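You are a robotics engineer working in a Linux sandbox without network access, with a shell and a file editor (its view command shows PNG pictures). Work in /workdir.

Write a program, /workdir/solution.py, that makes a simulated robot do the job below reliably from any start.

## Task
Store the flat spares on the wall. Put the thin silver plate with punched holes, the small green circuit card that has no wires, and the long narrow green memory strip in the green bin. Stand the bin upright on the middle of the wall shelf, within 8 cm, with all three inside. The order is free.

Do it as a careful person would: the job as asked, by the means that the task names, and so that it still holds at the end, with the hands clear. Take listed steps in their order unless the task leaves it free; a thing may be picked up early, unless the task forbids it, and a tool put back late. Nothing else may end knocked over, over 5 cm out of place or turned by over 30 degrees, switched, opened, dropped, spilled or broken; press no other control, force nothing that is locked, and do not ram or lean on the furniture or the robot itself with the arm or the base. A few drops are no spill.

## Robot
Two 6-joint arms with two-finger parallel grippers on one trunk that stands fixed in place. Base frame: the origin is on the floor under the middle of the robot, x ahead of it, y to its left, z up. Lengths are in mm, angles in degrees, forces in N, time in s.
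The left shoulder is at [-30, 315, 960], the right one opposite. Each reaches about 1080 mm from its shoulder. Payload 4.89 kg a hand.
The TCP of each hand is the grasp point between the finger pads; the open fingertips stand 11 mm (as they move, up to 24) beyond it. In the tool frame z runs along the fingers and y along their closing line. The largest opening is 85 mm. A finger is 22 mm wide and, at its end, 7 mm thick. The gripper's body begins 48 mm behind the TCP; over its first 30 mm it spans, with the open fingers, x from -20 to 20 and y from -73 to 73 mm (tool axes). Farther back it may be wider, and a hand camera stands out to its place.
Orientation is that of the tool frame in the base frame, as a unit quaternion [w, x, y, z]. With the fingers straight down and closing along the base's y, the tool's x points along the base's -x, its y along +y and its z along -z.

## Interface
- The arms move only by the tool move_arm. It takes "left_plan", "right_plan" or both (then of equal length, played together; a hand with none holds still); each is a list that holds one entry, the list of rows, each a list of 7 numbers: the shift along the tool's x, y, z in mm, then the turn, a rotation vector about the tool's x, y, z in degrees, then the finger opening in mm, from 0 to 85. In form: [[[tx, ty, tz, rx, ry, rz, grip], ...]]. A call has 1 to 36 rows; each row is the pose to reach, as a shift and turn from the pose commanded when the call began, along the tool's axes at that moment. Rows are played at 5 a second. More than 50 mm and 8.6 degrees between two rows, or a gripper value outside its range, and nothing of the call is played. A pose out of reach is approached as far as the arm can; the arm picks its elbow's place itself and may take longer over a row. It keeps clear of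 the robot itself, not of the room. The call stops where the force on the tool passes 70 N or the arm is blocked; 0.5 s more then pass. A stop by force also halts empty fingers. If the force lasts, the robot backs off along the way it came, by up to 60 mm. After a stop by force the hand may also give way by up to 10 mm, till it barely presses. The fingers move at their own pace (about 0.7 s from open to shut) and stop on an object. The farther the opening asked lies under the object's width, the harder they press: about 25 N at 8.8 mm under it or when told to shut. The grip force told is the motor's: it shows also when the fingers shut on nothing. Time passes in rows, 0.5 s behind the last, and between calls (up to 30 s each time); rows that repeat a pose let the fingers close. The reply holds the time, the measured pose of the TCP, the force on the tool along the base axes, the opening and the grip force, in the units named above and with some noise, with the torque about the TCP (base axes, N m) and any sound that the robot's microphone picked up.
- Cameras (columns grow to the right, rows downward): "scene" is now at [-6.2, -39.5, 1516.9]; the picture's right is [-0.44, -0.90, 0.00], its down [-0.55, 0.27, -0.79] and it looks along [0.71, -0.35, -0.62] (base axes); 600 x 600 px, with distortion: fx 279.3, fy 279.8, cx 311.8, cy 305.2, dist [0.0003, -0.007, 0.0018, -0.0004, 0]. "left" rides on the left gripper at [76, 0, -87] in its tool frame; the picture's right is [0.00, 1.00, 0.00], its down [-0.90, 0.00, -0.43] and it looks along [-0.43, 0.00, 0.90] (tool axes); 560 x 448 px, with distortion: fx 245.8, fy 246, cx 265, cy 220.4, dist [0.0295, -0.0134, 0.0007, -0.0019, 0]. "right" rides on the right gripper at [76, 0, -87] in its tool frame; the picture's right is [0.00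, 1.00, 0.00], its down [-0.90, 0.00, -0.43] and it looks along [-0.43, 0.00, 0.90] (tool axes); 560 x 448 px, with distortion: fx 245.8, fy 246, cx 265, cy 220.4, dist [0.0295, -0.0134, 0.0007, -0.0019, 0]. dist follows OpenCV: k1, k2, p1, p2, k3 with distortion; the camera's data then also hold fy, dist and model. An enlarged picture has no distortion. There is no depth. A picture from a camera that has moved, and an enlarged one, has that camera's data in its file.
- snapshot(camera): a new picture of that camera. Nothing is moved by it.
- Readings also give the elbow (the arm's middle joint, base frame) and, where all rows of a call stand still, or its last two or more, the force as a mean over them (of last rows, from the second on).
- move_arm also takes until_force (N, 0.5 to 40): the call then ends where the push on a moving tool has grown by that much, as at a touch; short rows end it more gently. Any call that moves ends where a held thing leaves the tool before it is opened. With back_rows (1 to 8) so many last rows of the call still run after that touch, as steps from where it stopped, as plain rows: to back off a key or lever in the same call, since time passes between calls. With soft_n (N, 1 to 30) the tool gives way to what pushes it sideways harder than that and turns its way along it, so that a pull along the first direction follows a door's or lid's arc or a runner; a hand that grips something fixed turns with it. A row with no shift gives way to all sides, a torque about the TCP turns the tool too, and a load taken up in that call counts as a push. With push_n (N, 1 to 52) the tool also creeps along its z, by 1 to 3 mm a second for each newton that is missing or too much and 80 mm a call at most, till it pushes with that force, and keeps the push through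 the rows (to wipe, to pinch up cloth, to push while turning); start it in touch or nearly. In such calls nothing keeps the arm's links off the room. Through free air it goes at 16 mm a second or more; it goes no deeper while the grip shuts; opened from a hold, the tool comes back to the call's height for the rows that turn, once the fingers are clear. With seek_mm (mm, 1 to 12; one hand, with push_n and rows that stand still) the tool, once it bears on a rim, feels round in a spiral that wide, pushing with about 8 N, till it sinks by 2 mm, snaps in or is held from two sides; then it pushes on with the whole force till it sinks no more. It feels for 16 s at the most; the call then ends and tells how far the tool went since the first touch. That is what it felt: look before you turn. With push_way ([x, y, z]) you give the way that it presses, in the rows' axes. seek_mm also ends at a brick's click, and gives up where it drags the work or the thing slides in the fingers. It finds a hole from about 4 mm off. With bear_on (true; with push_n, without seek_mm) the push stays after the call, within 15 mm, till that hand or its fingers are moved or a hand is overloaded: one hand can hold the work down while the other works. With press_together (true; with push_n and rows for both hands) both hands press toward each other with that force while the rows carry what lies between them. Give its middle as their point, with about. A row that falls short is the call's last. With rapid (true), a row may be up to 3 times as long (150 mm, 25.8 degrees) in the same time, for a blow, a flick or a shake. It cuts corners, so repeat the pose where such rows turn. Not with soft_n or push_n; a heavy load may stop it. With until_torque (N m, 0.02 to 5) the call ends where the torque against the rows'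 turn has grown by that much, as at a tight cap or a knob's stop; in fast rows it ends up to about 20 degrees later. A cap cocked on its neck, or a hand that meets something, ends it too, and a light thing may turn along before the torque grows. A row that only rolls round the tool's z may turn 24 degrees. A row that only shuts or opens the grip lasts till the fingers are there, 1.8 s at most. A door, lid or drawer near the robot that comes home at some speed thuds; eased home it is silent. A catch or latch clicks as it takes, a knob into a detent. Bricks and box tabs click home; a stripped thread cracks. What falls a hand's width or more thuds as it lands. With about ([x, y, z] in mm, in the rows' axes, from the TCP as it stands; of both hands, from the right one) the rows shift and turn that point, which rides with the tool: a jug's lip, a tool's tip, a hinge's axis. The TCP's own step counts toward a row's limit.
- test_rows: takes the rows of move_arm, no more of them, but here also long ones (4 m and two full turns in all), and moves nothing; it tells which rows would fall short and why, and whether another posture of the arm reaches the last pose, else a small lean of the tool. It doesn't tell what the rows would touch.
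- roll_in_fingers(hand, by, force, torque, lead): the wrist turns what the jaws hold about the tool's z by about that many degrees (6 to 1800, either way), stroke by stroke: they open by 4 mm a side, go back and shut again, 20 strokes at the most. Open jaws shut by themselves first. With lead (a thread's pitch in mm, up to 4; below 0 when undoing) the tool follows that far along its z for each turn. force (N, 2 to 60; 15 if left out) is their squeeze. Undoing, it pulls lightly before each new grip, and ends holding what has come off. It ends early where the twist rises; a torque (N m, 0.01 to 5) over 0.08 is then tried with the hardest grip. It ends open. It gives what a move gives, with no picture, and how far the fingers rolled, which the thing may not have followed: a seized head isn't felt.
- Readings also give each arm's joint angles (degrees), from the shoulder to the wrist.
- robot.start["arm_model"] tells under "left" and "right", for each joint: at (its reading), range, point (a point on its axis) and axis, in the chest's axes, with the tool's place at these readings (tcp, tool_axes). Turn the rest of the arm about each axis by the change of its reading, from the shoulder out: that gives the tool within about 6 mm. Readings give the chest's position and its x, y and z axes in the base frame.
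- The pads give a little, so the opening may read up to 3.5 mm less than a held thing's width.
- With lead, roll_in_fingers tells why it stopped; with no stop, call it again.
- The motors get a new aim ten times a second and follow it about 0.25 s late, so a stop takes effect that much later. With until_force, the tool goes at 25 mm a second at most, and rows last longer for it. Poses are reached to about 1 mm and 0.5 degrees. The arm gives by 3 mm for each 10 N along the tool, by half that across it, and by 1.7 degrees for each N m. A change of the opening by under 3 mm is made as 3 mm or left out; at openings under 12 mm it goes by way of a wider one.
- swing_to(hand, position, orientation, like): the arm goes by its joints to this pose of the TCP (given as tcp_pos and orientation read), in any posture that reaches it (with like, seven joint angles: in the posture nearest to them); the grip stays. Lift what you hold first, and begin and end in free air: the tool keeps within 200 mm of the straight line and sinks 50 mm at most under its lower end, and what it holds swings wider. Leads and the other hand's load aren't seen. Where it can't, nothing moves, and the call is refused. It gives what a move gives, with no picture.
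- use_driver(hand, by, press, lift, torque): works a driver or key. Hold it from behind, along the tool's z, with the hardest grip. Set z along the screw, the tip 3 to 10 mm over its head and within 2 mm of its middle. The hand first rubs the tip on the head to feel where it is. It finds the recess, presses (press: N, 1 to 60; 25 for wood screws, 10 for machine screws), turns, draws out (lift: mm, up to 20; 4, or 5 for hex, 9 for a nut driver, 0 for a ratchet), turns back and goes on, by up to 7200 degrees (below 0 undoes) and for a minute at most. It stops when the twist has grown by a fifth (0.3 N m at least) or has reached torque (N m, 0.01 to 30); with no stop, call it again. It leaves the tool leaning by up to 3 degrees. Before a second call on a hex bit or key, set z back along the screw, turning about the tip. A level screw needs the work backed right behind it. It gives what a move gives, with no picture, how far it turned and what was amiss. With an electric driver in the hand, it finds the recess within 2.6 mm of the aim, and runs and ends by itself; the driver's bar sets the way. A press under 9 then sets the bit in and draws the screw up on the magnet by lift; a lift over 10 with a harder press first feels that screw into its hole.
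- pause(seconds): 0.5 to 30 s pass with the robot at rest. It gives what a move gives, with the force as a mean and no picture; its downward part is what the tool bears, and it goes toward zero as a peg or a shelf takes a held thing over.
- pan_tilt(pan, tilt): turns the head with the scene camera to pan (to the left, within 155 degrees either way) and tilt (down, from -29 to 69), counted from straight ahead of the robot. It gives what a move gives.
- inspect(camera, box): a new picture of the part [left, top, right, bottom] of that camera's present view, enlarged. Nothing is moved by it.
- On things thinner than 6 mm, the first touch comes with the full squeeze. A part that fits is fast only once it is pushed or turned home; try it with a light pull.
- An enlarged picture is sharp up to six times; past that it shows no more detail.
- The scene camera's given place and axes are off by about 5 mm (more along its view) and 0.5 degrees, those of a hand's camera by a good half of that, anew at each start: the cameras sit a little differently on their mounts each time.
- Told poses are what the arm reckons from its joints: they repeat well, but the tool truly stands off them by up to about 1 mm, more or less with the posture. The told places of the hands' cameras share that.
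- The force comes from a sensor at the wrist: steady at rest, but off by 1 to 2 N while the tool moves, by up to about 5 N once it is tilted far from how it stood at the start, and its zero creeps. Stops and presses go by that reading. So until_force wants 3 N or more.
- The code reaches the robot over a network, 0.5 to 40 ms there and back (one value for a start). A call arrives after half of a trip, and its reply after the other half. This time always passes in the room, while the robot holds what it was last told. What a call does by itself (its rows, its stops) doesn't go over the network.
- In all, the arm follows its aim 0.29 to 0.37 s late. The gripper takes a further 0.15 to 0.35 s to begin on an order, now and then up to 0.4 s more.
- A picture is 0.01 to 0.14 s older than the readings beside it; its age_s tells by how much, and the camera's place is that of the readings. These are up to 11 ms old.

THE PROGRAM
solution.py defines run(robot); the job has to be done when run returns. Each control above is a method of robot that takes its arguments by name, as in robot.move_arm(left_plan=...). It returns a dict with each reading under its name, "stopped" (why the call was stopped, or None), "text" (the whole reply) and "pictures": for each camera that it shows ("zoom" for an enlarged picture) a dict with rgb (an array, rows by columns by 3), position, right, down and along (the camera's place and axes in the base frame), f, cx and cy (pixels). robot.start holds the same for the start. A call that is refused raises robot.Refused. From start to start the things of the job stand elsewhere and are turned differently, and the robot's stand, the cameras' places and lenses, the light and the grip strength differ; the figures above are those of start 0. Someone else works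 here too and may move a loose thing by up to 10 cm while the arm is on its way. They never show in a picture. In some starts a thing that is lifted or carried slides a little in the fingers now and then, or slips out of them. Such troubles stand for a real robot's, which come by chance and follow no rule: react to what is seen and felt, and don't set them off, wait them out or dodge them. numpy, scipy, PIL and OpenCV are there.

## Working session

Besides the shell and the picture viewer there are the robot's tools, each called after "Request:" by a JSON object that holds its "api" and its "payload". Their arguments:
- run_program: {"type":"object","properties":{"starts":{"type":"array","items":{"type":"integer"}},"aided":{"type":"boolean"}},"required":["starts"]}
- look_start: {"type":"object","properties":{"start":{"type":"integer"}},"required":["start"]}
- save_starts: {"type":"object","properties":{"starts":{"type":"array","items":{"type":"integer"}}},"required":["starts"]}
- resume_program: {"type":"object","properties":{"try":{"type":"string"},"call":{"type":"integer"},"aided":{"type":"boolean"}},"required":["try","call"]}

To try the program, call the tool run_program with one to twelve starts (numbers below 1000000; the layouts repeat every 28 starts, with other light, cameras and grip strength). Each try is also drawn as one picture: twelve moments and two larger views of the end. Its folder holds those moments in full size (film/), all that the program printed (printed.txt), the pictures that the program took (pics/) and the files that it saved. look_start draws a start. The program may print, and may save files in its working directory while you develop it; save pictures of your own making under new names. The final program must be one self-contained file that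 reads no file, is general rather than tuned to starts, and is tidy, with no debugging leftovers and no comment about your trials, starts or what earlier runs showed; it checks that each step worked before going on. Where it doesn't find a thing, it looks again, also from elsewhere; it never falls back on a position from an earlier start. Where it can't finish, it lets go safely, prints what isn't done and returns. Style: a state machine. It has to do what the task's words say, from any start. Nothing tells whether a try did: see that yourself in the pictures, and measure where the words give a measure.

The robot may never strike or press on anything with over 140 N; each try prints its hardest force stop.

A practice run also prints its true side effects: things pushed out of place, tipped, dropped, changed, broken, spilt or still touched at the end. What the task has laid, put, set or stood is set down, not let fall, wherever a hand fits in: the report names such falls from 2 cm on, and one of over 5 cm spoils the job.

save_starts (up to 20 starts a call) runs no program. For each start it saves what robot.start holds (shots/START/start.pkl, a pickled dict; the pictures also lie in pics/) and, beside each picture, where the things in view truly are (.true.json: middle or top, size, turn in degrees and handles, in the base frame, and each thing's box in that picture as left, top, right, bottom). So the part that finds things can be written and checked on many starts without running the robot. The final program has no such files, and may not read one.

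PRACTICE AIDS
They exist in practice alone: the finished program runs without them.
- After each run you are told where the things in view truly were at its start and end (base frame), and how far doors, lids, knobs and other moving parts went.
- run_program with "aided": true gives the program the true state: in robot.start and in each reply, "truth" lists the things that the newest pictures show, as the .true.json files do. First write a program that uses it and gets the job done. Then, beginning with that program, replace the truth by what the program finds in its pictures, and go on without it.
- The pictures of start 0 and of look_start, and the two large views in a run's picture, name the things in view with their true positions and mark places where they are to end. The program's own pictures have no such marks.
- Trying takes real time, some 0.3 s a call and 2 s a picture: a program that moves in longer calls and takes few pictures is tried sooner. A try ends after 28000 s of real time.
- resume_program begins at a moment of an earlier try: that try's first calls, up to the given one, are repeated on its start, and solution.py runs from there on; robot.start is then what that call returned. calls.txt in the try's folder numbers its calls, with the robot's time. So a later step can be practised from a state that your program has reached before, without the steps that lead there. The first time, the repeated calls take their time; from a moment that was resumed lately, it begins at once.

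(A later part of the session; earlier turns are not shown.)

```bash
cd /workdir && cat src/4_plan.py
```

```text
# ------------------------------------------------------------------ planning

LOOK_LEAN = 25      # has the hand's camera look straight down
FINGER_PLAY = 16    # opening beyond a part's width as the fingers go down beside it
RELEASE_PLAY = 6    # the same, as they let go of it in the bin
SKIM = 3            # of a part over the bench as it is drawn along
SAFE_INSET = 100    # least distance of a part's middle from the bench's edge, as it is lifted high,
FALL_ROOM = 170     # and how far all round it the bench should then be bare
EDGE_ROOM = 90      # free along that edge, to either side of a part that juts over it
EDGE_GAP = 6        # between the edge and the fingers,
EDGE_DEPTH = 19     # which reach that far below the part
LAY_DIP = 8         # a part is tipped that much as it is laid, to bring its free end down
WALL_OPENING = 32   # as the fingers go over the bin's wall
SHELF_HOP = 35      # of the carried bin over the shelf
TIGHT = 32          # a way that costs more has little room to spare
LEFT, FRONT, RIGHT = -1, 0, 1  # sides of the bench
SPOT_IN_BIN = {PLATE: 0, STRIP: -8, CARD: 35}


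def box_gap(points, place, length, width, height):
    """The least distance of the points from a box that stands at place; under 0 inside it."""
    beyond = abs(place.to_local(points) - height / 2 * UP) - np.array([length, width, height]) / 2
    return float(np.min(np.linalg.norm(np.maximum(beyond, 0), axis=1) + np.minimum(beyond.max(axis=1), 0)))


def gap_inside_bin(points, place):
    """The least distance from the bin's walls of points that reach into it."""
    u, v, z = place.to_local(points).T
    to_wall = np.minimum(BIN_LENGTH / 2 - abs(u), BIN_WIDTH / 2 - abs(v)) - BIN_WALL
    return float(np.min(np.maximum(to_wall, z - BIN_HEIGHT)))


def glide(stations):
    """Places along the way through the stations, the first among them."""
    places = stations[:1]
    for a, b in zip(stations, stations[1:]):
        count = int(max(np.linalg.norm(b.at - a.at) / 30, abs(b.yaw - a.yaw) / 16)) + 1
        places += [Place(a.at + share * (b.at - a.at), a.yaw + share * (b.yaw - a.yaw))
                   for share in np.linspace(0, 1, count + 1)[1:]]
    return places


@dataclass(frozen=True)
class Way:
    """A way to do a step: its cost, the arm, the poses that it must reach, and the step's plan."""
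    cost: float
    arm: Arm
    poses: list
    plan: object


@dataclass(frozen=True)
class Hold:
    """How a hand takes hold of a part that lies at place, and the places that it takes it through."""
    place: Place
    pose: Pose
    opening: float
    stations: tuple = ()
    depth: float = 0.0  # how far the fingers reach below the part

    def pose_at(self, place):
        return self.pose.riding(self.place, place)

    @property
    def end(self):
        return self.pose_at(self.stations[-1])

    def overhang(self, part):
        """How far the part's free end is from the fingers."""
        return np.linalg.norm((self.place.at - self.pose.at)[:2]) + part.length / 2


@dataclass(frozen=True)
class BinCarry:
    """The poses by which one hand takes the bin by an end wall and stands it on the shelf."""
    grip: Pose
    lifted: Pose
    stand: Pose

    @property
    def approach(self):
        return self.grip.drawn_back(40).shifted(45 * UP)

    @property
    def over_shelf(self):
        return self.stand.shifted(SHELF_HOP * UP)

    @property
    def poses(self):
        return [self.approach, self.grip, self.lifted, self.over_shelf, self.stand, self.stand.drawn_back(100)]


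class World:
    """What has been seen and felt so far."""

    def __init__(self):
        self.bench_height = USUAL_BENCH_HEIGHT
        self.bench_doubt = 30
        self.bench = BenchMap()
        self.edges = {}       # side: that edge of the bench
        self.bin = None
        self.shelf = None
        self.lying = {}       # part: its place on the bench
        self.faces = {}       # part: itself or its underside, as it was last seen
        self.lifted = set()   # the parts that have been off the bench
        self.stored = set()   # the parts seen in the bin
        self.misses = []      # poses from which the fingers got no hold
        self.shelved = False

    def note_edge(self, side, edge):
        self.edges[side] = edge.joined_to(self.edges.get(side, edge))

    def nearest_end(self, part):
        return RIGHT if self.shelf.to_local(self.lying[part].at)[0] > 0 else LEFT

    def possible_faces(self, part):
        return (part, part.underside) if part in self.lifted else (part,)

    def is_propped(self, part):
        """Whether the part lies upside down on tall components, so that the fingers get below its board."""
        return part.height > 10 and self.faces.get(part) == part.underside

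    def on_bench(self, point):
        return np.r_[point[:2], self.bench_height]

    def level(self, place):
        return replace(place, at=self.on_bench(place.at), pitch=0.0, roll=0.0)

    def hover(self, pose):
        return pose.at_height(self.bench_height + TRAVEL_HEIGHT)

    def aloft(self, pose, overhang):
        """The pose raised till a held part clears the bin's rim even if it swings down."""
        return pose.at_height(self.bench_height + BIN_HEIGHT + overhang + 35)

    @property
    def bin_is_up(self):
        return self.bin.at[2] > self.shelf.at[2] - BIN_HEIGHT

    def shelf_gap(self, points):
        """The least distance of the points from the shelf, its brackets and the room below them."""
        return box_gap(points + 300 * UP, self.shelf, SHELF_LENGTH + 20, SHELF_DEPTH + 20, 300)

    def gap(self, points, but=None):
        """The least distance of the points from the shelf, the bin and the loose parts."""
        gaps = [self.shelf_gap(points), box_gap(points, self.level(self.bin), BIN_LENGTH, BIN_WIDTH, BIN_HEIGHT)]
        gaps += [box_gap(points, self.level(place), part.length, part.width, part.height)
                 for part, place in self.lying.items() if part != but]
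        return min(gaps)

    def inset(self, points):
        """How far each point is in from the nearest edge of the bench."""
        return np.min([edge.inset(points) for edge in self.edges.values()], axis=0)

    def clutter(self, points):
        """The share of the points that lies neither over bare bench nor beyond an edge."""
        return float(np.mean(~self.bench.is_bare(points) & (self.inset(points) > 15)))

    def openness(self, spot):
        """The share of bare bench round a spot, what is near it counting most."""
        points = np.array([spot + reach * heading(angle) for reach in np.linspace(FALL_ROOM / 6, FALL_ROOM, 6)
                           for angle in range(0, 360, 15)])
        beside_bin = np.any(abs(self.bin.to_local(points)[:, :2]) > (BIN_LENGTH / 2, BIN_WIDTH / 2), axis=1)
        return float(np.mean(self.bench.is_bare(points) & beside_bin & (self.inset(points) > 0)))


class Planner:
    """Lists the ways to do each step."""

    def __init__(self, world, arms):
        self.world, self.arms = world, arms

    @staticmethod
    def ways(arms, poses, plan, cost=0.0):
        """A way for each arm that reaches the poses. Tight joints, turning and waking an arm add cost."""
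        for arm in arms if cost < np.inf else ():
            slack = min(map(arm.kinematics.slack, poses))
            if slack > 0:
                turning = abs(wrap(poses[0].yaw - arm.pose.yaw)) / 60
                yield Way(cost + max(0, 6 - slack) + turning + 4 * arm.rests, arm, poses, plan)

    def crowding(self, pose, opening, part):
        """A cost for how tight it is round a hand that is down on the bench; infinite if it won't fit."""
        if any(pose.is_like(miss) for miss in self.world.misses):
            return np.inf
        points = pose.to_base(hand_points(opening))
        gap = self.world.gap(points, but=part)
        low = points[points[:, 2] < self.world.bench_height + BIN_HEIGHT]
        return np.inf if gap < 5 else max(0, 15 - gap) + 8 * self.world.clutter(low)

    def lookouts(self, spot, height, side):
        """Poses that have a hand's camera look straight down at a spot.

        The hand is best kept toward the wall; at an end of the bench, out beyond that end.
        """
        best = self.world.shelf.yaw + 90 - 90 * side
        for yaw in range(0, 360, 30):
            pose = Pose(self.world.on_bench(spot) + height * UP + 32 * heading(yaw), yaw, LOOK_LEAN)
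            if self.world.shelf_gap(pose.to_base(hand_points(WIDE_OPEN))) > 60:
                yield from self.ways(self.arms, [pose], pose, abs(wrap(yaw - best)) / 25)

    def opening_for(self, part):
        """How wide the fingers go down beside the part; wider after each miss."""
        return min(part.width + FINGER_PLAY + 5 * min(len(self.world.misses), 2), WIDE_OPEN)

    def edge_grips(self, part, place):
        """(cost, pose) with the pads reaching below the part where it juts over an edge of the bench."""
        for edge, gap, lean in product(self.world.edges.values(), (EDGE_GAP, EDGE_GAP + 6), (0, 10, 20)):
            skew = wrap(place.yaw - edge.yaw - 90, 180)
            yaw, slant = edge.yaw + 90 + skew, np.radians(abs(skew))
            back = (edge.inset(place.at) + gap) / np.cos(slant) + (part.width / 2 + 15) * np.tan(slant)
            room = min((edge.to_local(place.at)[0] - edge.stretch) * (1, -1))
            if abs(skew) < 15 and back < min(part.length / 2 - 15, 2 * part.inset) and room > EDGE_ROOM - 15:
                back += EDGE_DEPTH * np.tan(np.radians(lean))
                corner = place.at - back * heading(yaw) - EDGE_DEPTH * UP
                yield (gap + lean) / 4, Pose.corner_on(corner, yaw, lean, part.width)

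    def propped_grips(self, part, place):
        """(cost, pose) with the pads at the middle of a board that is well off the bench."""
        for about, lean in product((0, 180), (0, 12, -12, 25)):
            yield abs(lean) / 4, Pose.corner_on(place.at + 2 * UP, place.yaw + about, lean, part.width)

    def part_grips(self, part, place):
        """Holds deep enough to carry the part by; they take it in from the edges as it leaves the bench."""
        world, opening = self.world, self.opening_for(part)
        inward = sum(max(0, SAFE_INSET - edge.inset(place.at)) * heading(edge.yaw + 90)
                     for edge in world.edges.values())
        stations = Place(place.at + 25 * UP, place.yaw), Place(place.at + inward + 45 * UP, place.yaw)
        grips, depth = (self.propped_grips, 0) if world.is_propped(part) else (self.edge_grips, EDGE_DEPTH)
        for cost, pose in grips(part, place):
            hold = Hold(place, pose, opening, stations, depth)
            cost += max(self.crowding(pose, opening, part), self.crowding(hold.end, part.width, part))
            poses = [world.hover(pose), pose, hold.end, world.aloft(hold.end, hold.overhang(part))]
            for way in self.ways(self.arms, poses, hold, cost):
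                if any(self.part_lays(way.arm, part, hold)):
                    yield way

    def part_lifts(self, arm, part, hold):
        """The hold with its last station moved to where the part, should it fall, finds the most bare bench."""
        world, (first, last) = self.world, hold.stations
        for distance, way in [(0, 0), *product((35, 70, 105), range(0, 360, 30))]:
            goal = Place(last.at + distance * heading(way), last.yaw)
            moved = replace(hold, stations=(first, goal))
            if world.inset(goal.at) > SAFE_INSET - 1 and self.is_clear(part, glide([hold.place, world.level(goal)])):
                cost = 30 * (1 - world.openness(goal.at)) + max(0, FALL_ROOM - world.inset(goal.at)) / 10
                cost += distance / 70 + self.crowding(moved.end, part.width, part)
                yield from self.ways([arm], [moved.end, world.aloft(moved.end, hold.overhang(part))], moved, cost)

    def part_lays(self, arm, part, hold):
        """Poses that have the held part, or the fingers below it, on the bin's floor."""
        place = self.world.level(self.world.bin)
        room = int((BIN_LENGTH - part.length) / 2 - BIN_WALL - 10)
        for about, spot in product((0, 180), range(-room, room + 1, 5)):
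            lay = hold.pose_at(Place(place.to_base((spot, 0, BIN_WALL + hold.depth)), place.yaw + about))
            lay = replace(lay, lean=lay.lean + LAY_DIP)
            gap = gap_inside_bin(lay.to_base(hand_points(part.width + RELEASE_PLAY) * (1, 0, 1)), place)
            if gap > 4:
                cost = abs(spot - SPOT_IN_BIN[part]) / 10 + max(0, 12 - gap)
                above = [self.world.aloft(pose, hold.overhang(part)) for pose in (replace(lay, at=place.at), lay)]
                yield from self.ways([arm], [*above, lay], lay, cost)

    def is_clear(self, part, path):
        """Whether the part can be drawn along the bench through these places."""
        body = footprint(part.length, part.width, 12) + UP
        swept = np.vstack([place.to_base(body) for place in path[1:]])
        fresh = swept[np.any(abs(path[0].to_local(swept)) > body.max(axis=0) + 12, axis=1)]
        return (self.world.gap(swept, but=part) > min(4, self.world.gap(path[0].to_base(body), but=part) - 1)
                and (len(fresh) < 20 or self.world.clutter(fresh) < 0.3))

    def jutting_places(self, part):
        """(cost, place) wherever the part could be gripped as it juts over an edge, and just beside it too."""
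        found = []
        for edge in () if self.world.is_propped(part) else self.world.edges.values():
            places = [Place(self.world.on_bench(edge.to_base((spot, part.inset, 0))), edge.yaw - 90)
                      for spot in np.arange(edge.stretch[0] + EDGE_ROOM - 10, edge.stretch[1] - EDGE_ROOM + 10, 10)]
            costs = [min((way.cost for way in self.part_grips(part, place)), default=np.inf) for place in places]
            found += [(max(costs[n - 1:n + 2]), places[n]) for n in range(1, len(places) - 1, 2)]
        return [(cost, place) for cost, place in found if cost < np.inf]

    def pinches(self, part, place):
        """The best ways to set the pads' corners on the bench, to either side of the part."""
        opening, ways = self.opening_for(part), []
        for about, lean, eighths in product((0, 180), (25, 15, 35, -15, -25), range(-2, 3)):
            spot = place.to_base((eighths * part.length / 8, 0, 0))
            if self.world.inset(spot) > 12:
                pose = Pose.corner_on(spot, place.yaw + about, lean, opening)
                cost = self.crowding(pose, opening, part) + abs(abs(lean) - 25) / 5 + 2 * (lean < 0) + 5 * abs(eighths)
                ways += self.ways(self.arms, [self.world.hover(pose), pose], Hold(place, pose, opening), cost)
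        return sorted(ways, key=lambda way: way.cost)[:30]

    def part_tracks(self, part, place, targets):
        """(cost, stations) that take the part to a target; it is turned before it gets to the edge."""
        period = 360 if part.lopsided else 180
        for cost, target in targets:
            if target.near(place, 15, 10):  # drawing it there would change too little
                continue
            swing = wrap(target.yaw - place.yaw, period)
            for yaw in (place.yaw + swing, place.yaw + swing - np.copysign(period, swing)):
                short, goal = Place(target.to_base((-25, 0, 0)), yaw), Place(target.at, yaw)
                length = np.linalg.norm(goal.at - place.at) / 40 + abs(yaw - place.yaw) / 30
                for middle in (Place((place.at + short.at) / 2, yaw), Place(short.at, place.yaw)):
                    yield cost + length, (middle, short, goal)

    def part_shifts(self, part, place, targets=None):
        """Pinches on the part's long edges that draw it along the bench till it juts over an edge."""
        pinches = self.pinches(part, place)
        if not pinches:
            return
        tracks = self.part_tracks(part, place, self.jutting_places(part) if targets is None else targets)
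        for cost, stations in sorted(tracks, key=lambda track: track[0]):
            path = glide([place, *stations])
            for pinch in pinches if self.is_clear(part, path) else ():
                hold = replace(pinch.plan, stations=stations)
                if all(pinch.arm.kinematics.slack(hold.pose_at(station)) > 1 for station in reversed(path)):
                    poses = [hold.pose_at(station) for station in path]
                    tight = max(self.crowding(pose, hold.opening, part) for pose in poses[1:])
                    poses = [self.world.hover(poses[0]), *poses, self.world.hover(poses[-1])]
                    way = next(self.ways([pinch.arm], poses, hold, pinch.cost + cost + tight), None)
                    if way:
                        yield way
                        break

    def part_slides(self, part, place):
        """Presses with shut fingertips that slide the part to where the fingers can get round it."""
        targets = self.jutting_places(part)
        for distance, way in product((35, 60, 90, 130, 180), range(0, 360, 30)):
            goal = Place(place.at + distance * heading(way), place.yaw)
            if not (self.world.inset(goal.at) > 40 and self.is_clear(part, glide([place, goal]))
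                    and (any(self.part_grips(part, goal)) or any(self.part_shifts(part, goal, targets)))):
                continue
            presses = []
            for yaw, lean in product(range(0, 360, 30), (10, 25, 45, -25)):
                hold = Hold(place, Pose.corner_on(place.at + 2 * UP, place.yaw + yaw, lean, 0), 0, (goal,))
                poses = [self.world.hover(hold.pose), hold.pose, hold.end, self.world.hover(hold.end)]
                tight = max(self.crowding(pose, 0, part) for pose in poses[1:3])
                presses += self.ways(self.arms, poses, hold, tight + distance / 30 + abs(lean - 10) / 20)
            yield from sorted(presses, key=lambda way: way.cost)[:3]

    def wall_lookouts(self, arm, spot):
        """Poses high up near the arm's base that have its camera look toward a spot on the wall."""
        base = arm.kinematics.base
        yaw = bearing(spot - base)
        for radius in (480, 520):
            pose = Pose(base + radius * heading(yaw) + 490 * UP, yaw, -48)
            yield from self.ways([arm], [pose], pose, radius / 10)

    def bin_carries(self):
        """Ways to carry the bin. The hand leans along the gripped wall: that reaches the shelf."""
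        world, shelf = self.world, self.world.shelf
        source = world.bin if world.bin_is_up else world.level(world.bin)
        along, away, _ = shelf.to_local(source.at)
        rises = [away] if world.bin_is_up else [min(away, -260), -260]
        leans = [sign * lean for sign in (-1, 1) for lean in range(25, 60, 5)]
        for skew, end, side, lean, about, rise in product((0, -8, 8), (-1, 1), (-90, 90), leans, (0, 180), rises):
            sine, cosine = np.sin(np.radians(lean)), np.cos(np.radians(lean))
            depth = 48 * cosine - 20 * abs(sine) - 5  # keeps the gripper's body off the rim
            wall = source.to_base((end * (BIN_LENGTH - BIN_WALL) / 2, 0, BIN_HEIGHT - depth))
            grip = Pose(wall + 6 * sine * heading(source.yaw + side), source.yaw + side, lean)
            lifted = Place(shelf.to_base((along, rise, SHELF_HOP)), source.yaw)
            target = Place(shelf.to_base((0, -1.5 * abs(skew), 0)), shelf.yaw + about + skew)
            carry = BinCarry(grip, grip.riding(source, lifted), grip.riding(source, target))
            cost = abs(abs(lean) - 35) / 5 + abs(rise - away) / 70 + abs(skew) + abs(wrap(target.yaw - source.yaw)) / 40
            yield from self.ways(self.arms, carry.poses, carry, cost)
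```

```bash
cd /workdir && sed -n 1,300p src/5_job.py
```

```text
# ------------------------------------------------------------------ the state machine

class State(Enum):
    FIND_SHELF = auto()
    SURVEY = auto()
    FIND_BIN = auto()
    CHOOSE_PART = auto()
    FIND_PART = auto()
    MEASURE_EDGE = auto()
    FIND_BENCH_END = auto()
    APPROACH_PART = auto()
    SLIDE_PART = auto()
    SHIFT_PART = auto()
    GRIP_PART = auto()
    CARRY_PART = auto()
    LAY_PART = auto()
    CHECK_PART = auto()
    CHECK_CONTENTS = auto()
    APPROACH_BIN = auto()
    GRIP_BIN = auto()
    CARRY_BIN = auto()
    STAND_BIN = auto()
    CHECK_BIN = auto()
    RECOVER = auto()
    FINISH = auto()


MOST_VISITS = 10  # of one state in one round
MOST_ROUNDS = 4   # of tries at one part
MOST_TROUBLES = 6


class Job:
    """Each state is the method of its name: it does one step, checks it and gives the next state."""

    def __init__(self, robot):
        self.robot = robot
        self.world = World()
        self.arms = [Arm(robot, "left"), Arm(robot, "right")]
        for arm, other in zip(self.arms, reversed(self.arms)):
            arm.kinematics.keep_off(other.kinematics)
        self.planner = Planner(self.world, self.arms)
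        self.first_views = [arm.view_of(robot.start["pictures"][arm.side]) for arm in self.arms]
        self.arm = self.arms[1]   # the one at work
        self.part = None          # the part being stored
        self.hold = None          # how it is taken,
        self.lay = None           # and laid down
        self.carry = None         # how the bin is carried
        self.way_back = None      # for the thing in the hand: poses over and at a place for it, its overhang
        self.mistaken = []        # places where a closer look didn't show the part
        self.put_off = Counter()  # how often each part has been left for later
        self.ends_sought = set()  # the sides on which the bench's end has been looked for
        self.bin_fell = False

    def run(self):
        state, visits, troubles = State.FIND_SHELF, Counter(), 0
        while state:
            visit = state, self.part, self.put_off[self.part]
            visits[visit] += 1
            if visits[visit] > MOST_VISITS:
                state = self.leave_for_later("has taken too many tries") if self.part else State.FINISH
            try:
                state = getattr(self, state.name.lower())()
            except (Blocked, self.robot.Refused) as trouble:
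                print(f"{state.name}: {trouble}")
                troubles += 1
                if state == State.FINISH:
                    break
                state = State.RECOVER if troubles < MOST_TROUBLES else State.FINISH
        self.report()

    def report(self):
        undone = [f"the {part.name} wasn't seen in the bin" for part in PARTS if part not in self.world.stored]
        if not self.world.shelved:
            undone.append("the bin doesn't stand on the middle of the shelf")
        print("Not done: " + "; ".join(undone) if undone else "Done: all three spares are in the bin on the shelf.")

    # ---- shared steps: moving

    def rise(self, arm):
        hover = self.world.hover(arm.pose)
        if arm.pose.at[2] < hover.at[2] - 20 and not (arm.move(hover) or arm.move(hover)):
            raise Blocked(f"the {arm.side} hand can't rise")

    def go(self, arm, pose, opening=WIDE_OPEN):
        """Take an empty hand up and over to a pose."""
        self.rise(arm)
        arm.opening = opening
        if not arm.travel(pose):
            raise Blocked(f"the {arm.side} hand didn't get through")

    def park(self, but=None):
        for arm in self.arms:
            if arm is not but and not arm.rests:
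                self.go(arm, arm.kinematics.rest)

    def pick(self, ways, batch=200, dearest=np.inf):
        """The plan of a cheap way that the robot can go, or None. Its arm is put to work."""
        for _ in range(5):
            choice = [way for way in islice(ways, batch) if way.cost < dearest]
            for way in sorted(choice, key=lambda way: way.cost)[:10]:
                self.park(but=way.arm)
                if way.arm.can_visit(way.poses):
                    self.arm = way.arm
                    return way.plan
        return None

    def put_back(self):
        """Set whatever the hand holds down where it came from, and let go of it."""
        arm = self.arm
        if not arm.holds():
            return
        above, down, overhang = self.way_back
        if np.linalg.norm(arm.pose.at - down.at) > 10:
            arm.move(arm.pose.at_height(above.at[2]))
            arm.travel(above, step=25)
        if not arm.set_down(arm.pose.at_height(down.at[2]), 20, overhang) and arm.holds():
            raise Blocked(f"the {arm.side} hand can't set down what it holds")
        arm.set_fingers(min(arm.read("gripper_width") + FINGER_PLAY, WIDE_OPEN))
        arm.move(arm.pose.shifted(60 * UP))

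    # ---- shared steps: looking

    def look_down_at(self, spot, height, side=FRONT):
        pose = self.pick(self.planner.lookouts(spot, height, side))
        if pose is None:
            return None
        self.go(self.arm, pose)
        return self.arm.look(self.world.on_bench(spot))

    def look_with_head(self, pan, tilt, bench_spot=None):
        self.park()
        self.robot.pan_tilt(pan=float(np.clip(pan, -150, 150)), tilt=float(tilt))
        return View(self.robot.snapshot(camera="scene")["pictures"]["scene"], bench_spot)

    def look_at_wall(self, arm, spot):
        """A view toward a spot on the wall from that arm's raised hand; with no arm, from the head."""
        if arm is None:
            return self.look_with_head(bearing(spot), 25)
        pose = self.pick(self.planner.wall_lookouts(arm, spot))
        if pose is None:
            return None
        self.go(arm, pose)
        return arm.look()

    def nearest_first(self, spot):
        return sorted(self.arms, key=lambda arm: np.linalg.norm(arm.kinematics.base - spot))

    def views_of_bench(self, first_spot):
        """Ever more (view, spot) of the bench: round a spot, then all along its front, then from the head."""
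        row = [self.world.edges[FRONT].to_base((along, 190, 0)) for along in (0, 280, -280, -560)]
        row.sort(key=lambda spot: np.linalg.norm(spot - first_spot))
        for spot in [first_spot] + row:
            view = self.look_down_at(spot, 280)
            if view:
                yield view, spot
        for spot in row[:2]:
            yield self.look_with_head(bearing(spot), 50, spot), spot

    def note_shelf(self, shelf):
        self.world.shelf = shelf
        for arm in self.arms:
            arm.kinematics.shelf = shelf

    def note_bin(self, view):
        """Update the bin's place on the bench from a view; True if the view shows it."""
        known = self.world.bin
        place = known and fit_bin(view, self.world.level(known))
        if not place or place.score < BIN_MATCH:
            place = find_bin(view, self.world.bench_height)
        if not place or place.score < BIN_MATCH:
            return False
        self.world.bin = replace(place, yaw=known.yaw + wrap(place.yaw - known.yaw, 180)) if known else place
        return True

    def note_edges(self, view):
        """Correct the edges whose faces the view shows."""
        world = self.world
        for side, known in world.edges.items():
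            seen = known.inset(view.position) < -30 and find_edge(view, world.level(known), 10)
            if seen:
                world.note_edge(side, seen)

    def note_bench(self, view):
        """Update the bench's map from a view, and leave the bin and the floor out of the view."""
        world = self.world
        outline = fit_bin_outline([view], world.level(world.bin))
        view.hide((outline if outline.score > BIN_MATCH else world.level(world.bin)).to_base(bin_corners(5)))
        for edge in world.edges.values():
            view.hide_beyond(world.level(edge))
        world.bench.update(view, world.bench_height)

    def identify(self, view, part, middle, radius):
        """The part's place on the bench in a view from close by, or None. Notes which face is up."""
        for face in self.world.possible_faces(part):
            place = PartMatcher(view, face).identify(middle, radius)
            if place:
                self.world.faces[part] = face
                return place
        return None

    # ---- states: getting to know the room

    def find_shelf(self):
        """Look toward the wall till two cameras agree on where the shelf is."""
        first = find_shelf(View(self.robot.start["pictures"]["scene"]), self.world.bench_height)
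        sightings = {None: first} if first else {}
        spot = first.at if first else 1000 * heading(self.robot.start["head pan, tilt"][0])
        for sweep, arm in product((0, -25, 25, -50, 50, 0), (*self.nearest_first(spot), None)):
            view = self.look_at_wall(arm, turn("z", sweep / 5 if sightings else sweep) @ spot)
            shelf = view and find_shelf(view, self.world.bench_height)
            if shelf:
                sightings[arm], spot = shelf, shelf.at
                alike = [other for other in sightings.values() if other.near(shelf, 70, 6)]
                if len(alike) > 1:
                    self.note_shelf(max(alike, key=lambda place: place.score))
                    return State.SURVEY
        print("The wall shelf is nowhere to be seen.")
        return State.FINISH

    def survey(self):
        """Get rough places of the bench's front edge, the bin and the parts."""
        world, shelf, views = self.world, self.world.shelf, self.first_views
        showing = [view for view in views + [View(self.robot.start["pictures"]["scene"])] if self.note_bin(view)]
        if showing:
            world.bin = fit_bin_outline(showing, world.bin)
            world.bench_height = world.bin.at[2]
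        guess = Place(world.on_bench(shelf.to_base(shelf.to_local(np.zeros(3)) * (0, 0.6, 0))), shelf.yaw)
        for sweep in (0, 30, -30):
            front = find_edge(self.look_with_head(bearing(guess.at) + sweep, 40, guess.at), guess, 300)
            if front:
                world.note_edge(FRONT, front)
                break
        else:
            print("The bench under the shelf is nowhere to be seen.")
            return State.FINISH
        if not showing:
            return State.FIND_BIN
        for view in views:
            self.note_bench(view)
        for part in PARTS:
            fits = [PartMatcher(view, part).find(world.bin.at, 600) for view in views]
            place = max(fits, key=lambda fit: fit.score)
            if place.score > PART_MATCH:
                world.lying[part] = place
        return State.CHOOSE_PART

    def find_bin(self):
        middle = self.world.edges[FRONT].to_base((0, 200, 0))
        if any(self.note_bin(view) for view, _ in self.views_of_bench(middle)):
            return State.CHOOSE_PART
        print("The green bin is nowhere to be seen standing on the bench.")
        return State.FINISH

    def choose_part(self):
        world = self.world
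        waiting = [part for part in PARTS if part not in world.stored and self.put_off[part] < MOST_ROUNDS]
        self.part = min(waiting, key=lambda part: self.put_off[part], default=None)
        world.misses, self.mistaken = [], []
        if self.part is None:
            return State.CHECK_CONTENTS
        if self.part in world.lying:
            return State.MEASURE_EDGE
        return State.CHECK_PART if self.part in world.lifted else State.FIND_PART

    def leave_for_later(self, why):
        self.put_off[self.part] += 1
        fate = "left for later" if self.put_off[self.part] < MOST_ROUNDS else "given up"
        print(f"The {self.part.name} {why}; it is {fate}.")
        return State.CHOOSE_PART

    # ---- states: a part goes into the bin

    def find_part(self):
        world, part = self.world, self.part
        for view, spot in self.views_of_bench(world.lying.pop(part, world.bin).at):
            self.note_bin(view)
            self.note_bench(view)
            for wrong in self.mistaken[1:]:
                view.hide(world.level(wrong).to_base(footprint(part.length + 40, part.width + 40, part.length)))
            fits = [PartMatcher(view, face).find(world.on_bench(spot), 330) for face in world.possible_faces(part)]
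            place = max(fits, key=lambda fit: fit.score)
            if place.score > PART_MATCH:
                world.lying[part] = place
                return State.MEASURE_EDGE
        return self.leave_for_later("is nowhere to be seen")

    def measure_edge(self):
        world = self.world
        rough = world.level(world.edges[FRONT])
        along = rough.to_local(world.lying[self.part].at)[0]
        for share, beyond in ((0.6, 60), (0.3, 60), (0, 30)):
            view = self.look_down_at(rough.to_base((share * along, -beyond, 0)), 250)
            front = view and find_edge(view, rough, 50)
            if front:
                world.note_edge(FRONT, front)
                return State.APPROACH_PART
        return self.leave_for_later("can't be gripped, as the bench's edge isn't to be seen")

    def find_bench_end(self):
```

```bash
cd /workdir && sed -n 301,570p src/5_job.py; cat dev/trace.py
```

```text
        """The front edge won't serve: look ever farther out for the bench's end on the part's side."""
        world, front = self.world, self.world.level(self.world.edges[FRONT])
        along, side = front.to_local(world.lying[self.part].at)[0], world.nearest_end(self.part)
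        self.ends_sought.add(side)
        for out in (200, 350, 500):
            spot = front.to_base((along + side * out, 150, 0))
            view = self.look_down_at(spot, 250, side)
            end = view and find_edge(view, Place(spot - side * 120 * heading(front.yaw), front.yaw + 90 * side), 100)
            if end:
                world.note_edge(side, end)
                break
        return State.APPROACH_PART

    def plan_hold(self):
        """Plan how to take hold of the part as it lies; gives the state that does it, or None.

        Tight ways and sliding wait till the other parts have had their turn: that may make room.
        """
        part, place = self.part, self.world.level(self.world.lying[self.part])
        steps = [(State.GRIP_PART, self.planner.part_grips), (State.SHIFT_PART, self.planner.part_shifts)]
        if self.put_off[part]:
            steps.append((State.SLIDE_PART, self.planner.part_slides))
        for state, ways in steps:
            self.hold = self.pick(ways(part, place), batch=12, dearest=np.inf if self.put_off[part] else TIGHT)
            if self.hold:
                return state
        return None

    def approach_part(self):
        world, part = self.world, self.part
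        expected = world.level(world.lying[part])
        if self.plan_hold():
            self.go(self.arm, world.hover(self.hold.pose))
            view = self.arm.look(expected.at)
        else:
            view = self.look_down_at(expected.at, 200)
        if view:
            self.note_edges(view)
            self.note_bench(view)
        place = view and self.identify(view, part, expected.at, 130)
        if not place:
            self.mistaken.append(expected)
            return State.FIND_PART
        if world.bench_doubt > 12:
            world.bench_height, world.bench_doubt = place.at[2], 12
        world.lying[part] = replace(place, at=view.on_level(view.project(place.at), world.bench_height)[0])
        seen_from, state = self.arm.pose, self.plan_hold()
        if state:
            in_sight = np.linalg.norm(seen_from.at - world.hover(self.hold.pose).at) < 60
            return state if in_sight else State.APPROACH_PART
        if world.nearest_end(part) not in self.ends_sought:
            return State.FIND_BENCH_END
        return self.leave_for_later("lies where no hand gets at it")

    def reach_down(self):
        """Lower the fingers till they touch; gives how far above the planned pose, or None."""
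        arm, hold = self.arm, self.hold
        self.go(arm, self.world.hover(hold.pose), hold.opening)
        return arm.lower_to_touch(hold.pose, self.world.bench_doubt + 8)

    def hold_missed(self):
        self.world.misses.append(self.hold.pose)
        self.arm.set_fingers(self.hold.opening)
        self.rise(self.arm)
        return State.APPROACH_PART

    def part_in_hand(self):
        pose, hold = self.arm.pose, self.hold
        middle = pose.to_base((hold.place.at - hold.pose.at) @ hold.pose.axes)
        return Place(middle, hold.place.yaw + pose.yaw - hold.pose.yaw)

    def part_drawn_along(self):
        """Expect the part where the hand has taken it, and go and look."""
        self.world.lying[self.part] = self.part_in_hand()
        self.rise(self.arm)
        return State.APPROACH_PART

    def slide_part(self):
        arm, hold = self.arm, self.hold
        early = self.reach_down()
        if early is None or early > self.part.height + self.world.bench_doubt:
            return self.hold_missed()
        arm.press_along(hold.end.at_height(arm.pose.at[2]), 8)
        self.world.misses.append(hold.pose)  # counts only if the part has stayed where it was
        return self.part_drawn_along()

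    def shift_part(self):
        world, arm, part, hold = self.world, self.arm, self.part, self.hold
        early = self.reach_down()
        if early is None or early > world.bench_doubt + 5:
            return self.hold_missed()
        arm.set_fingers(part.width - part.squeeze, press_down=4)
        if not arm.holds(part.width):
            return self.hold_missed()
        world.bench_height, world.bench_doubt = world.bench_height + early, 4
        level = arm.pose.at[2]
        self.way_back = arm.pose, arm.pose, 0
        poses = [hold.pose_at(place).at_height(level + SKIM) for place in glide([hold.place, *hold.stations])]
        arm.pass_through(poses + [hold.end.at_height(level + 2)], step=15)
        arm.set_fingers(hold.opening)
        return self.part_drawn_along()

    def grip_part(self):
        world, arm, part, hold = self.world, self.arm, self.part, self.hold
        self.go(arm, world.hover(hold.pose), hold.opening)
        down = arm.move(hold.pose, step=20, until_force=4)
        if down:
            self.way_back = hold.pose, hold.pose, 0
            arm.set_fingers(part.width - part.squeeze)
        return State.CARRY_PART if down and arm.holds(part.width) else self.hold_missed()

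    def part_lost(self):
        """The part has left the fingers: it is to be looked for under the hand, be that bench or bin."""
        print(f"The {self.part.name} slipped out of the fingers.")
        place = self.world.lying[self.part] = self.part_in_hand()
        return State.CHECK_PART if np.linalg.norm((place.at - self.world.bin.at)[:2]) < BIN_LENGTH else State.FIND_PART

    def carry_part(self):
        world, arm, part = self.world, self.arm, self.part
        hold, overhang = self.pick(self.planner.part_lifts(arm, part, self.hold)) or self.hold, self.hold.overhang(part)
        above = world.aloft(hold.end, overhang)
        self.way_back = above, hold.end.at_height(hold.pose.at[2]), overhang
        world.lifted.add(part)
        arm.pass_through([*map(hold.pose_at, hold.stations), above], step=20)
        for _ in range(4):
            if not arm.holds():
                return self.part_lost()
            lay, expected = self.pick(self.planner.part_lays(arm, part, self.hold)), world.level(world.bin)
            if lay is None:
                raise Blocked("the bin is out of this hand's reach")
            over_middle = world.aloft(replace(lay, at=expected.at), overhang)
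            if arm.pose.at[2] > above.at[2] - 10 and arm.travel(over_middle):
                view = arm.look(expected.at)
                view.hide(self.part_in_hand().to_base(footprint(part.length + 20, part.width + 12, part.length)))
                if self.note_bin(view) and world.bin.near(expected, 20, 8):
                    self.lay = lay.riding(expected, world.bin)
                    return State.LAY_PART
        raise Blocked("the bin isn't under the hand")

    def lay_part(self):
        world, arm, part = self.world, self.arm, self.part
        pile = sum(other.height for other in world.stored)
        arm.move(self.lay.at_height(arm.pose.at[2]))
        rests = arm.holds() and arm.set_down(self.lay.shifted(pile / 2 * UP), 8 + pile / 2, self.hold.overhang(part))
        if not arm.holds():
            return self.part_lost()
        if not rests:
            raise Blocked(f"the {part.name} didn't come down on the bin's floor")
        arm.move(arm.pose.shifted(UP))
        arm.set_fingers(part.width + RELEASE_PLAY)
        self.rise(arm)
        del world.lying[part]
        return State.CHECK_PART

    def check_part(self):
        world, part, bin_seen = self.world, self.part, False
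        for height in (200, 250):
            view = self.look_down_at(world.bin.at, height)
            if view and self.note_bin(view):
                bin_seen = True
                if shows_in_bin(view, world.faces[part], world.bin):
                    world.stored.add(part)
                    world.lying.pop(part, None)
                    return State.CHOOSE_PART
        return State.FIND_PART if bin_seen else State.FIND_BIN

    # ---- states: the bin goes onto the shelf

    def check_contents(self):
        """See that the bin is there and that no part has got out of it. After a fall, look all round."""
        world = self.world
        for view, spot in islice(self.views_of_bench(world.bin.at), 4 if self.bin_fell else 1):
            if not self.note_bin(view) and spot is world.bin.at:
                return State.FIND_BIN
            covered = [part for part in world.stored if not shows_in_bin(view, world.faces[part], world.bin)]
            self.note_bench(view)
            for part in covered:
                place = self.identify(view, part, world.on_bench(spot), 300)
                if place:
                    world.stored.remove(part)
                    world.lying[part] = place
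                    return State.CHOOSE_PART
        self.bin_fell = False
        return State.APPROACH_BIN

    def approach_bin(self):
        world = self.world
        self.carry = self.pick(self.planner.bin_carries())
        if self.carry is None:
            print("No grip on the bin reaches the shelf.")
            return State.FINISH
        self.go(self.arm, self.carry.approach, WALL_OPENING)
        place = fit_bin_outline([self.arm.look(world.bin.at)], world.bin)
        if place.score > 0.5 and place.near(world.bin, 20, 8):
            return State.GRIP_BIN
        return State.CHECK_BIN if world.bin_is_up else State.CHECK_CONTENTS

    def grip_bin(self):
        arm, carry = self.arm, self.carry
        if arm.move(carry.grip, until_force=4):
            self.way_back = carry.grip.at_height(carry.lifted.at[2]), carry.grip, 0
            arm.set_fingers(0)
            if arm.holds(BIN_WALL):
                return State.CARRY_BIN
            arm.set_fingers(WALL_OPENING)
        arm.move(carry.approach)
        return State.CHECK_BIN if self.world.bin_is_up else State.CHECK_CONTENTS

    def bin_lost(self):
        print("The bin slipped out of the fingers.")
        self.bin_fell = True
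        self.arm.set_fingers(WALL_OPENING)
        self.arm.move(self.arm.pose.drawn_back(80))
        return State.CHECK_BIN

    def carry_bin(self):
        arm, carry = self.arm, self.carry
        short = carry.over_shelf.shifted(-30 * heading(self.world.shelf.yaw + 90))
        there = (arm.move(carry.lifted, step=30) and arm.travel(short, step=30)
                 and arm.move(carry.over_shelf, until_force=6))
        if not arm.holds():
            return self.bin_lost()
        if not there:
            raise Blocked("the bin didn't get over the shelf")
        return State.STAND_BIN

    def stand_bin(self):
        arm = self.arm
        rests = arm.set_down(self.carry.stand, 25)
        if not arm.holds():
            return self.bin_lost()
        if not rests:
            raise Blocked("the bin didn't come down on the shelf")
        arm.set_fingers(WALL_OPENING)
        arm.move(arm.pose.drawn_back(100), step=15)
        return State.CHECK_BIN

    def check_bin(self):
        world, shelf = self.world, self.world.shelf
        guesses = [Place(shelf.to_base((along, 0, 0)), shelf.yaw) for along in (0, -120, 120)]
        for arm in (*self.nearest_first(shelf.at), None):
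            view = self.look_at_wall(arm, shelf.at)
            place = view and max((fit_bin(view, guess) for guess in guesses), key=lambda fit: fit.score)
            if place and place.score > BIN_MATCH:
                world.bin, world.shelved = place, place.near(shelf, 50, 90)
                return State.FINISH if world.shelved else State.APPROACH_BIN
        return State.FIND_BIN

    # ---- states: trouble and the end

    def recover(self):
        self.put_back()
        self.rise(self.arm)
        if not self.world.edges:
            return State.FIND_SHELF
        return State.CHECK_BIN if self.carry else State.FIND_BIN

    def finish(self):
        self.put_back()
        self.park()
        return None


def run(robot):
    Job(robot).run()


# ---- development trace (not part of the final program)
import json as _json, time as _time, builtins as _b
_T={};_F=open('trace.txt','w');_S=[]
def _p(*a): _b.print(*a,file=_F,flush=True)
def print(*a): _p('!!',*a);_b.print(*a)
def _f(x): return np.round(np.asarray(x,float),1).tolist()
class _Spy:
    def __init__(s,robot):
        s._r=robot;s.start=robot.start;s.Refused=robot.Refused;s.n=0;s.log=[];s.state='';s._note('start',robot.start)
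    def _note(s,name,r):
        t=r.get('truth') or []
        t=t['things'] if isinstance(t,dict) else t
        t={x['name']:x for x in t if x['name'] in ('port plate','memory module','scrap card','board bin','parts shelf')}
        _T.update(t)
        if 'left_tcp_pos' in r: s.last={k:v for k,v in r.items() if k.startswith(('left_','right_'))}
        if r.get('pictures'):
            s.log.append(dict(n=s.n,state=s.state,cams=list(r['pictures']),truth=t,reading=s.last))
            _json.dump(s.log,open('log.json','w'))
    def __getattr__(s,name):
        def call(**k):
            s.n+=1;r=getattr(s._r,name)(**k);s._note(name,r)
            if name=='move_arm':
                a='left' if 'left_plan' in k else 'right'
                extra=[l[:75].replace('the force on the tool changed by as much as','touch') for l in r['text'].split('\n') if not l.startswith(('time','left_','right_','chest','head','left joints','right joints'))]
                _p(f"     {s.n} t{r['time']} {a[0]} n{len(k[a+'_plan'][0])} {r[a+'_tcp_pos']} F{r[a+'_ft_force']} w{r[a+'_gripper_width']}/{r[a+'_finger_force']}",*extra)
            elif name=='test_rows':
                if 'short' in r['text']: _p('     test',list(k)[0][0],r['text'][:150].replace('\n',' '))
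            else: _p(f'     {s.n} {name} #{len(s.log)-1}')
            return r
        return call
_NAMES={PLATE:('port plate',90),STRIP:('memory module',0),CARD:('scrap card',0),'bin':('board bin',90),'shelf':('parts shelf',0),'edge':('',0)}
def _err(key,p):
    if isinstance(p,tuple): return _err(key,p[0])+f' spots {len(p[1])}'
    if not p: return 'none'
    o=f"{_f(p.at)} yaw {p.yaw:.1f} score {p.score:.2f}"+(f" tilts {p.pitch:.1f} {p.roll:.1f}" if p.tilt else '')
    if hasattr(p,'stretch'): o+=f' stretch {_f(p.stretch)}'
    t=_T.get(_NAMES.get(key,('',))[0])
    if t:
        c=t.get('top') or [*t['centre'][:2],t['foot_top_z'][0]]
        o+=f" ERR {_f(p.at-c)} {wrap(p.yaw-t['yaw']-_NAMES[key][1],180):.1f} tilt {t.get('tilt')}"
    return o
def _spy(f,name,key):
    def g(*a,**k):
        _spy.depth+=1
        try: r=f(*a,**k)
        finally: _spy.depth-=1
        kk=key if isinstance(key,str) else key(a)
        if not _spy.depth or k.get('margin')==0: _p('   ',name,getattr(kk,'name',''),_err(kk,r))
        return r
    return g
_spy.depth=0
for _n,_k in (('fit_bin','bin'),('fit_bin_outline','bin'),('find_bin','bin'),('find_shelf','shelf'),('find_edge','edge')): globals()[_n]=_spy(globals()[_n],_n,_k)
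for _n in ('find','fit','identify'): setattr(PartMatcher,_n,_spy(getattr(PartMatcher,_n),_n,lambda a:a[0].part))
def _spy_state(name):
    f=getattr(Job,name)
    def g(self):
        self.robot.state=f"{name} {self.part.name if self.part else ''}";_p('==',self.robot.state,f'cpu {_time.process_time():.0f}')
        _S.append(name.split('_')[0][:4]+(name.split('_')[-1][0].upper() if '_' in name else ''));return f(self)
    setattr(Job,name,g)
for _s in State: _spy_state(_s.name.lower())
def run(robot):
    try: Job(_Spy(robot)).run()
    finally: _b.print(' '.join(_S))
```

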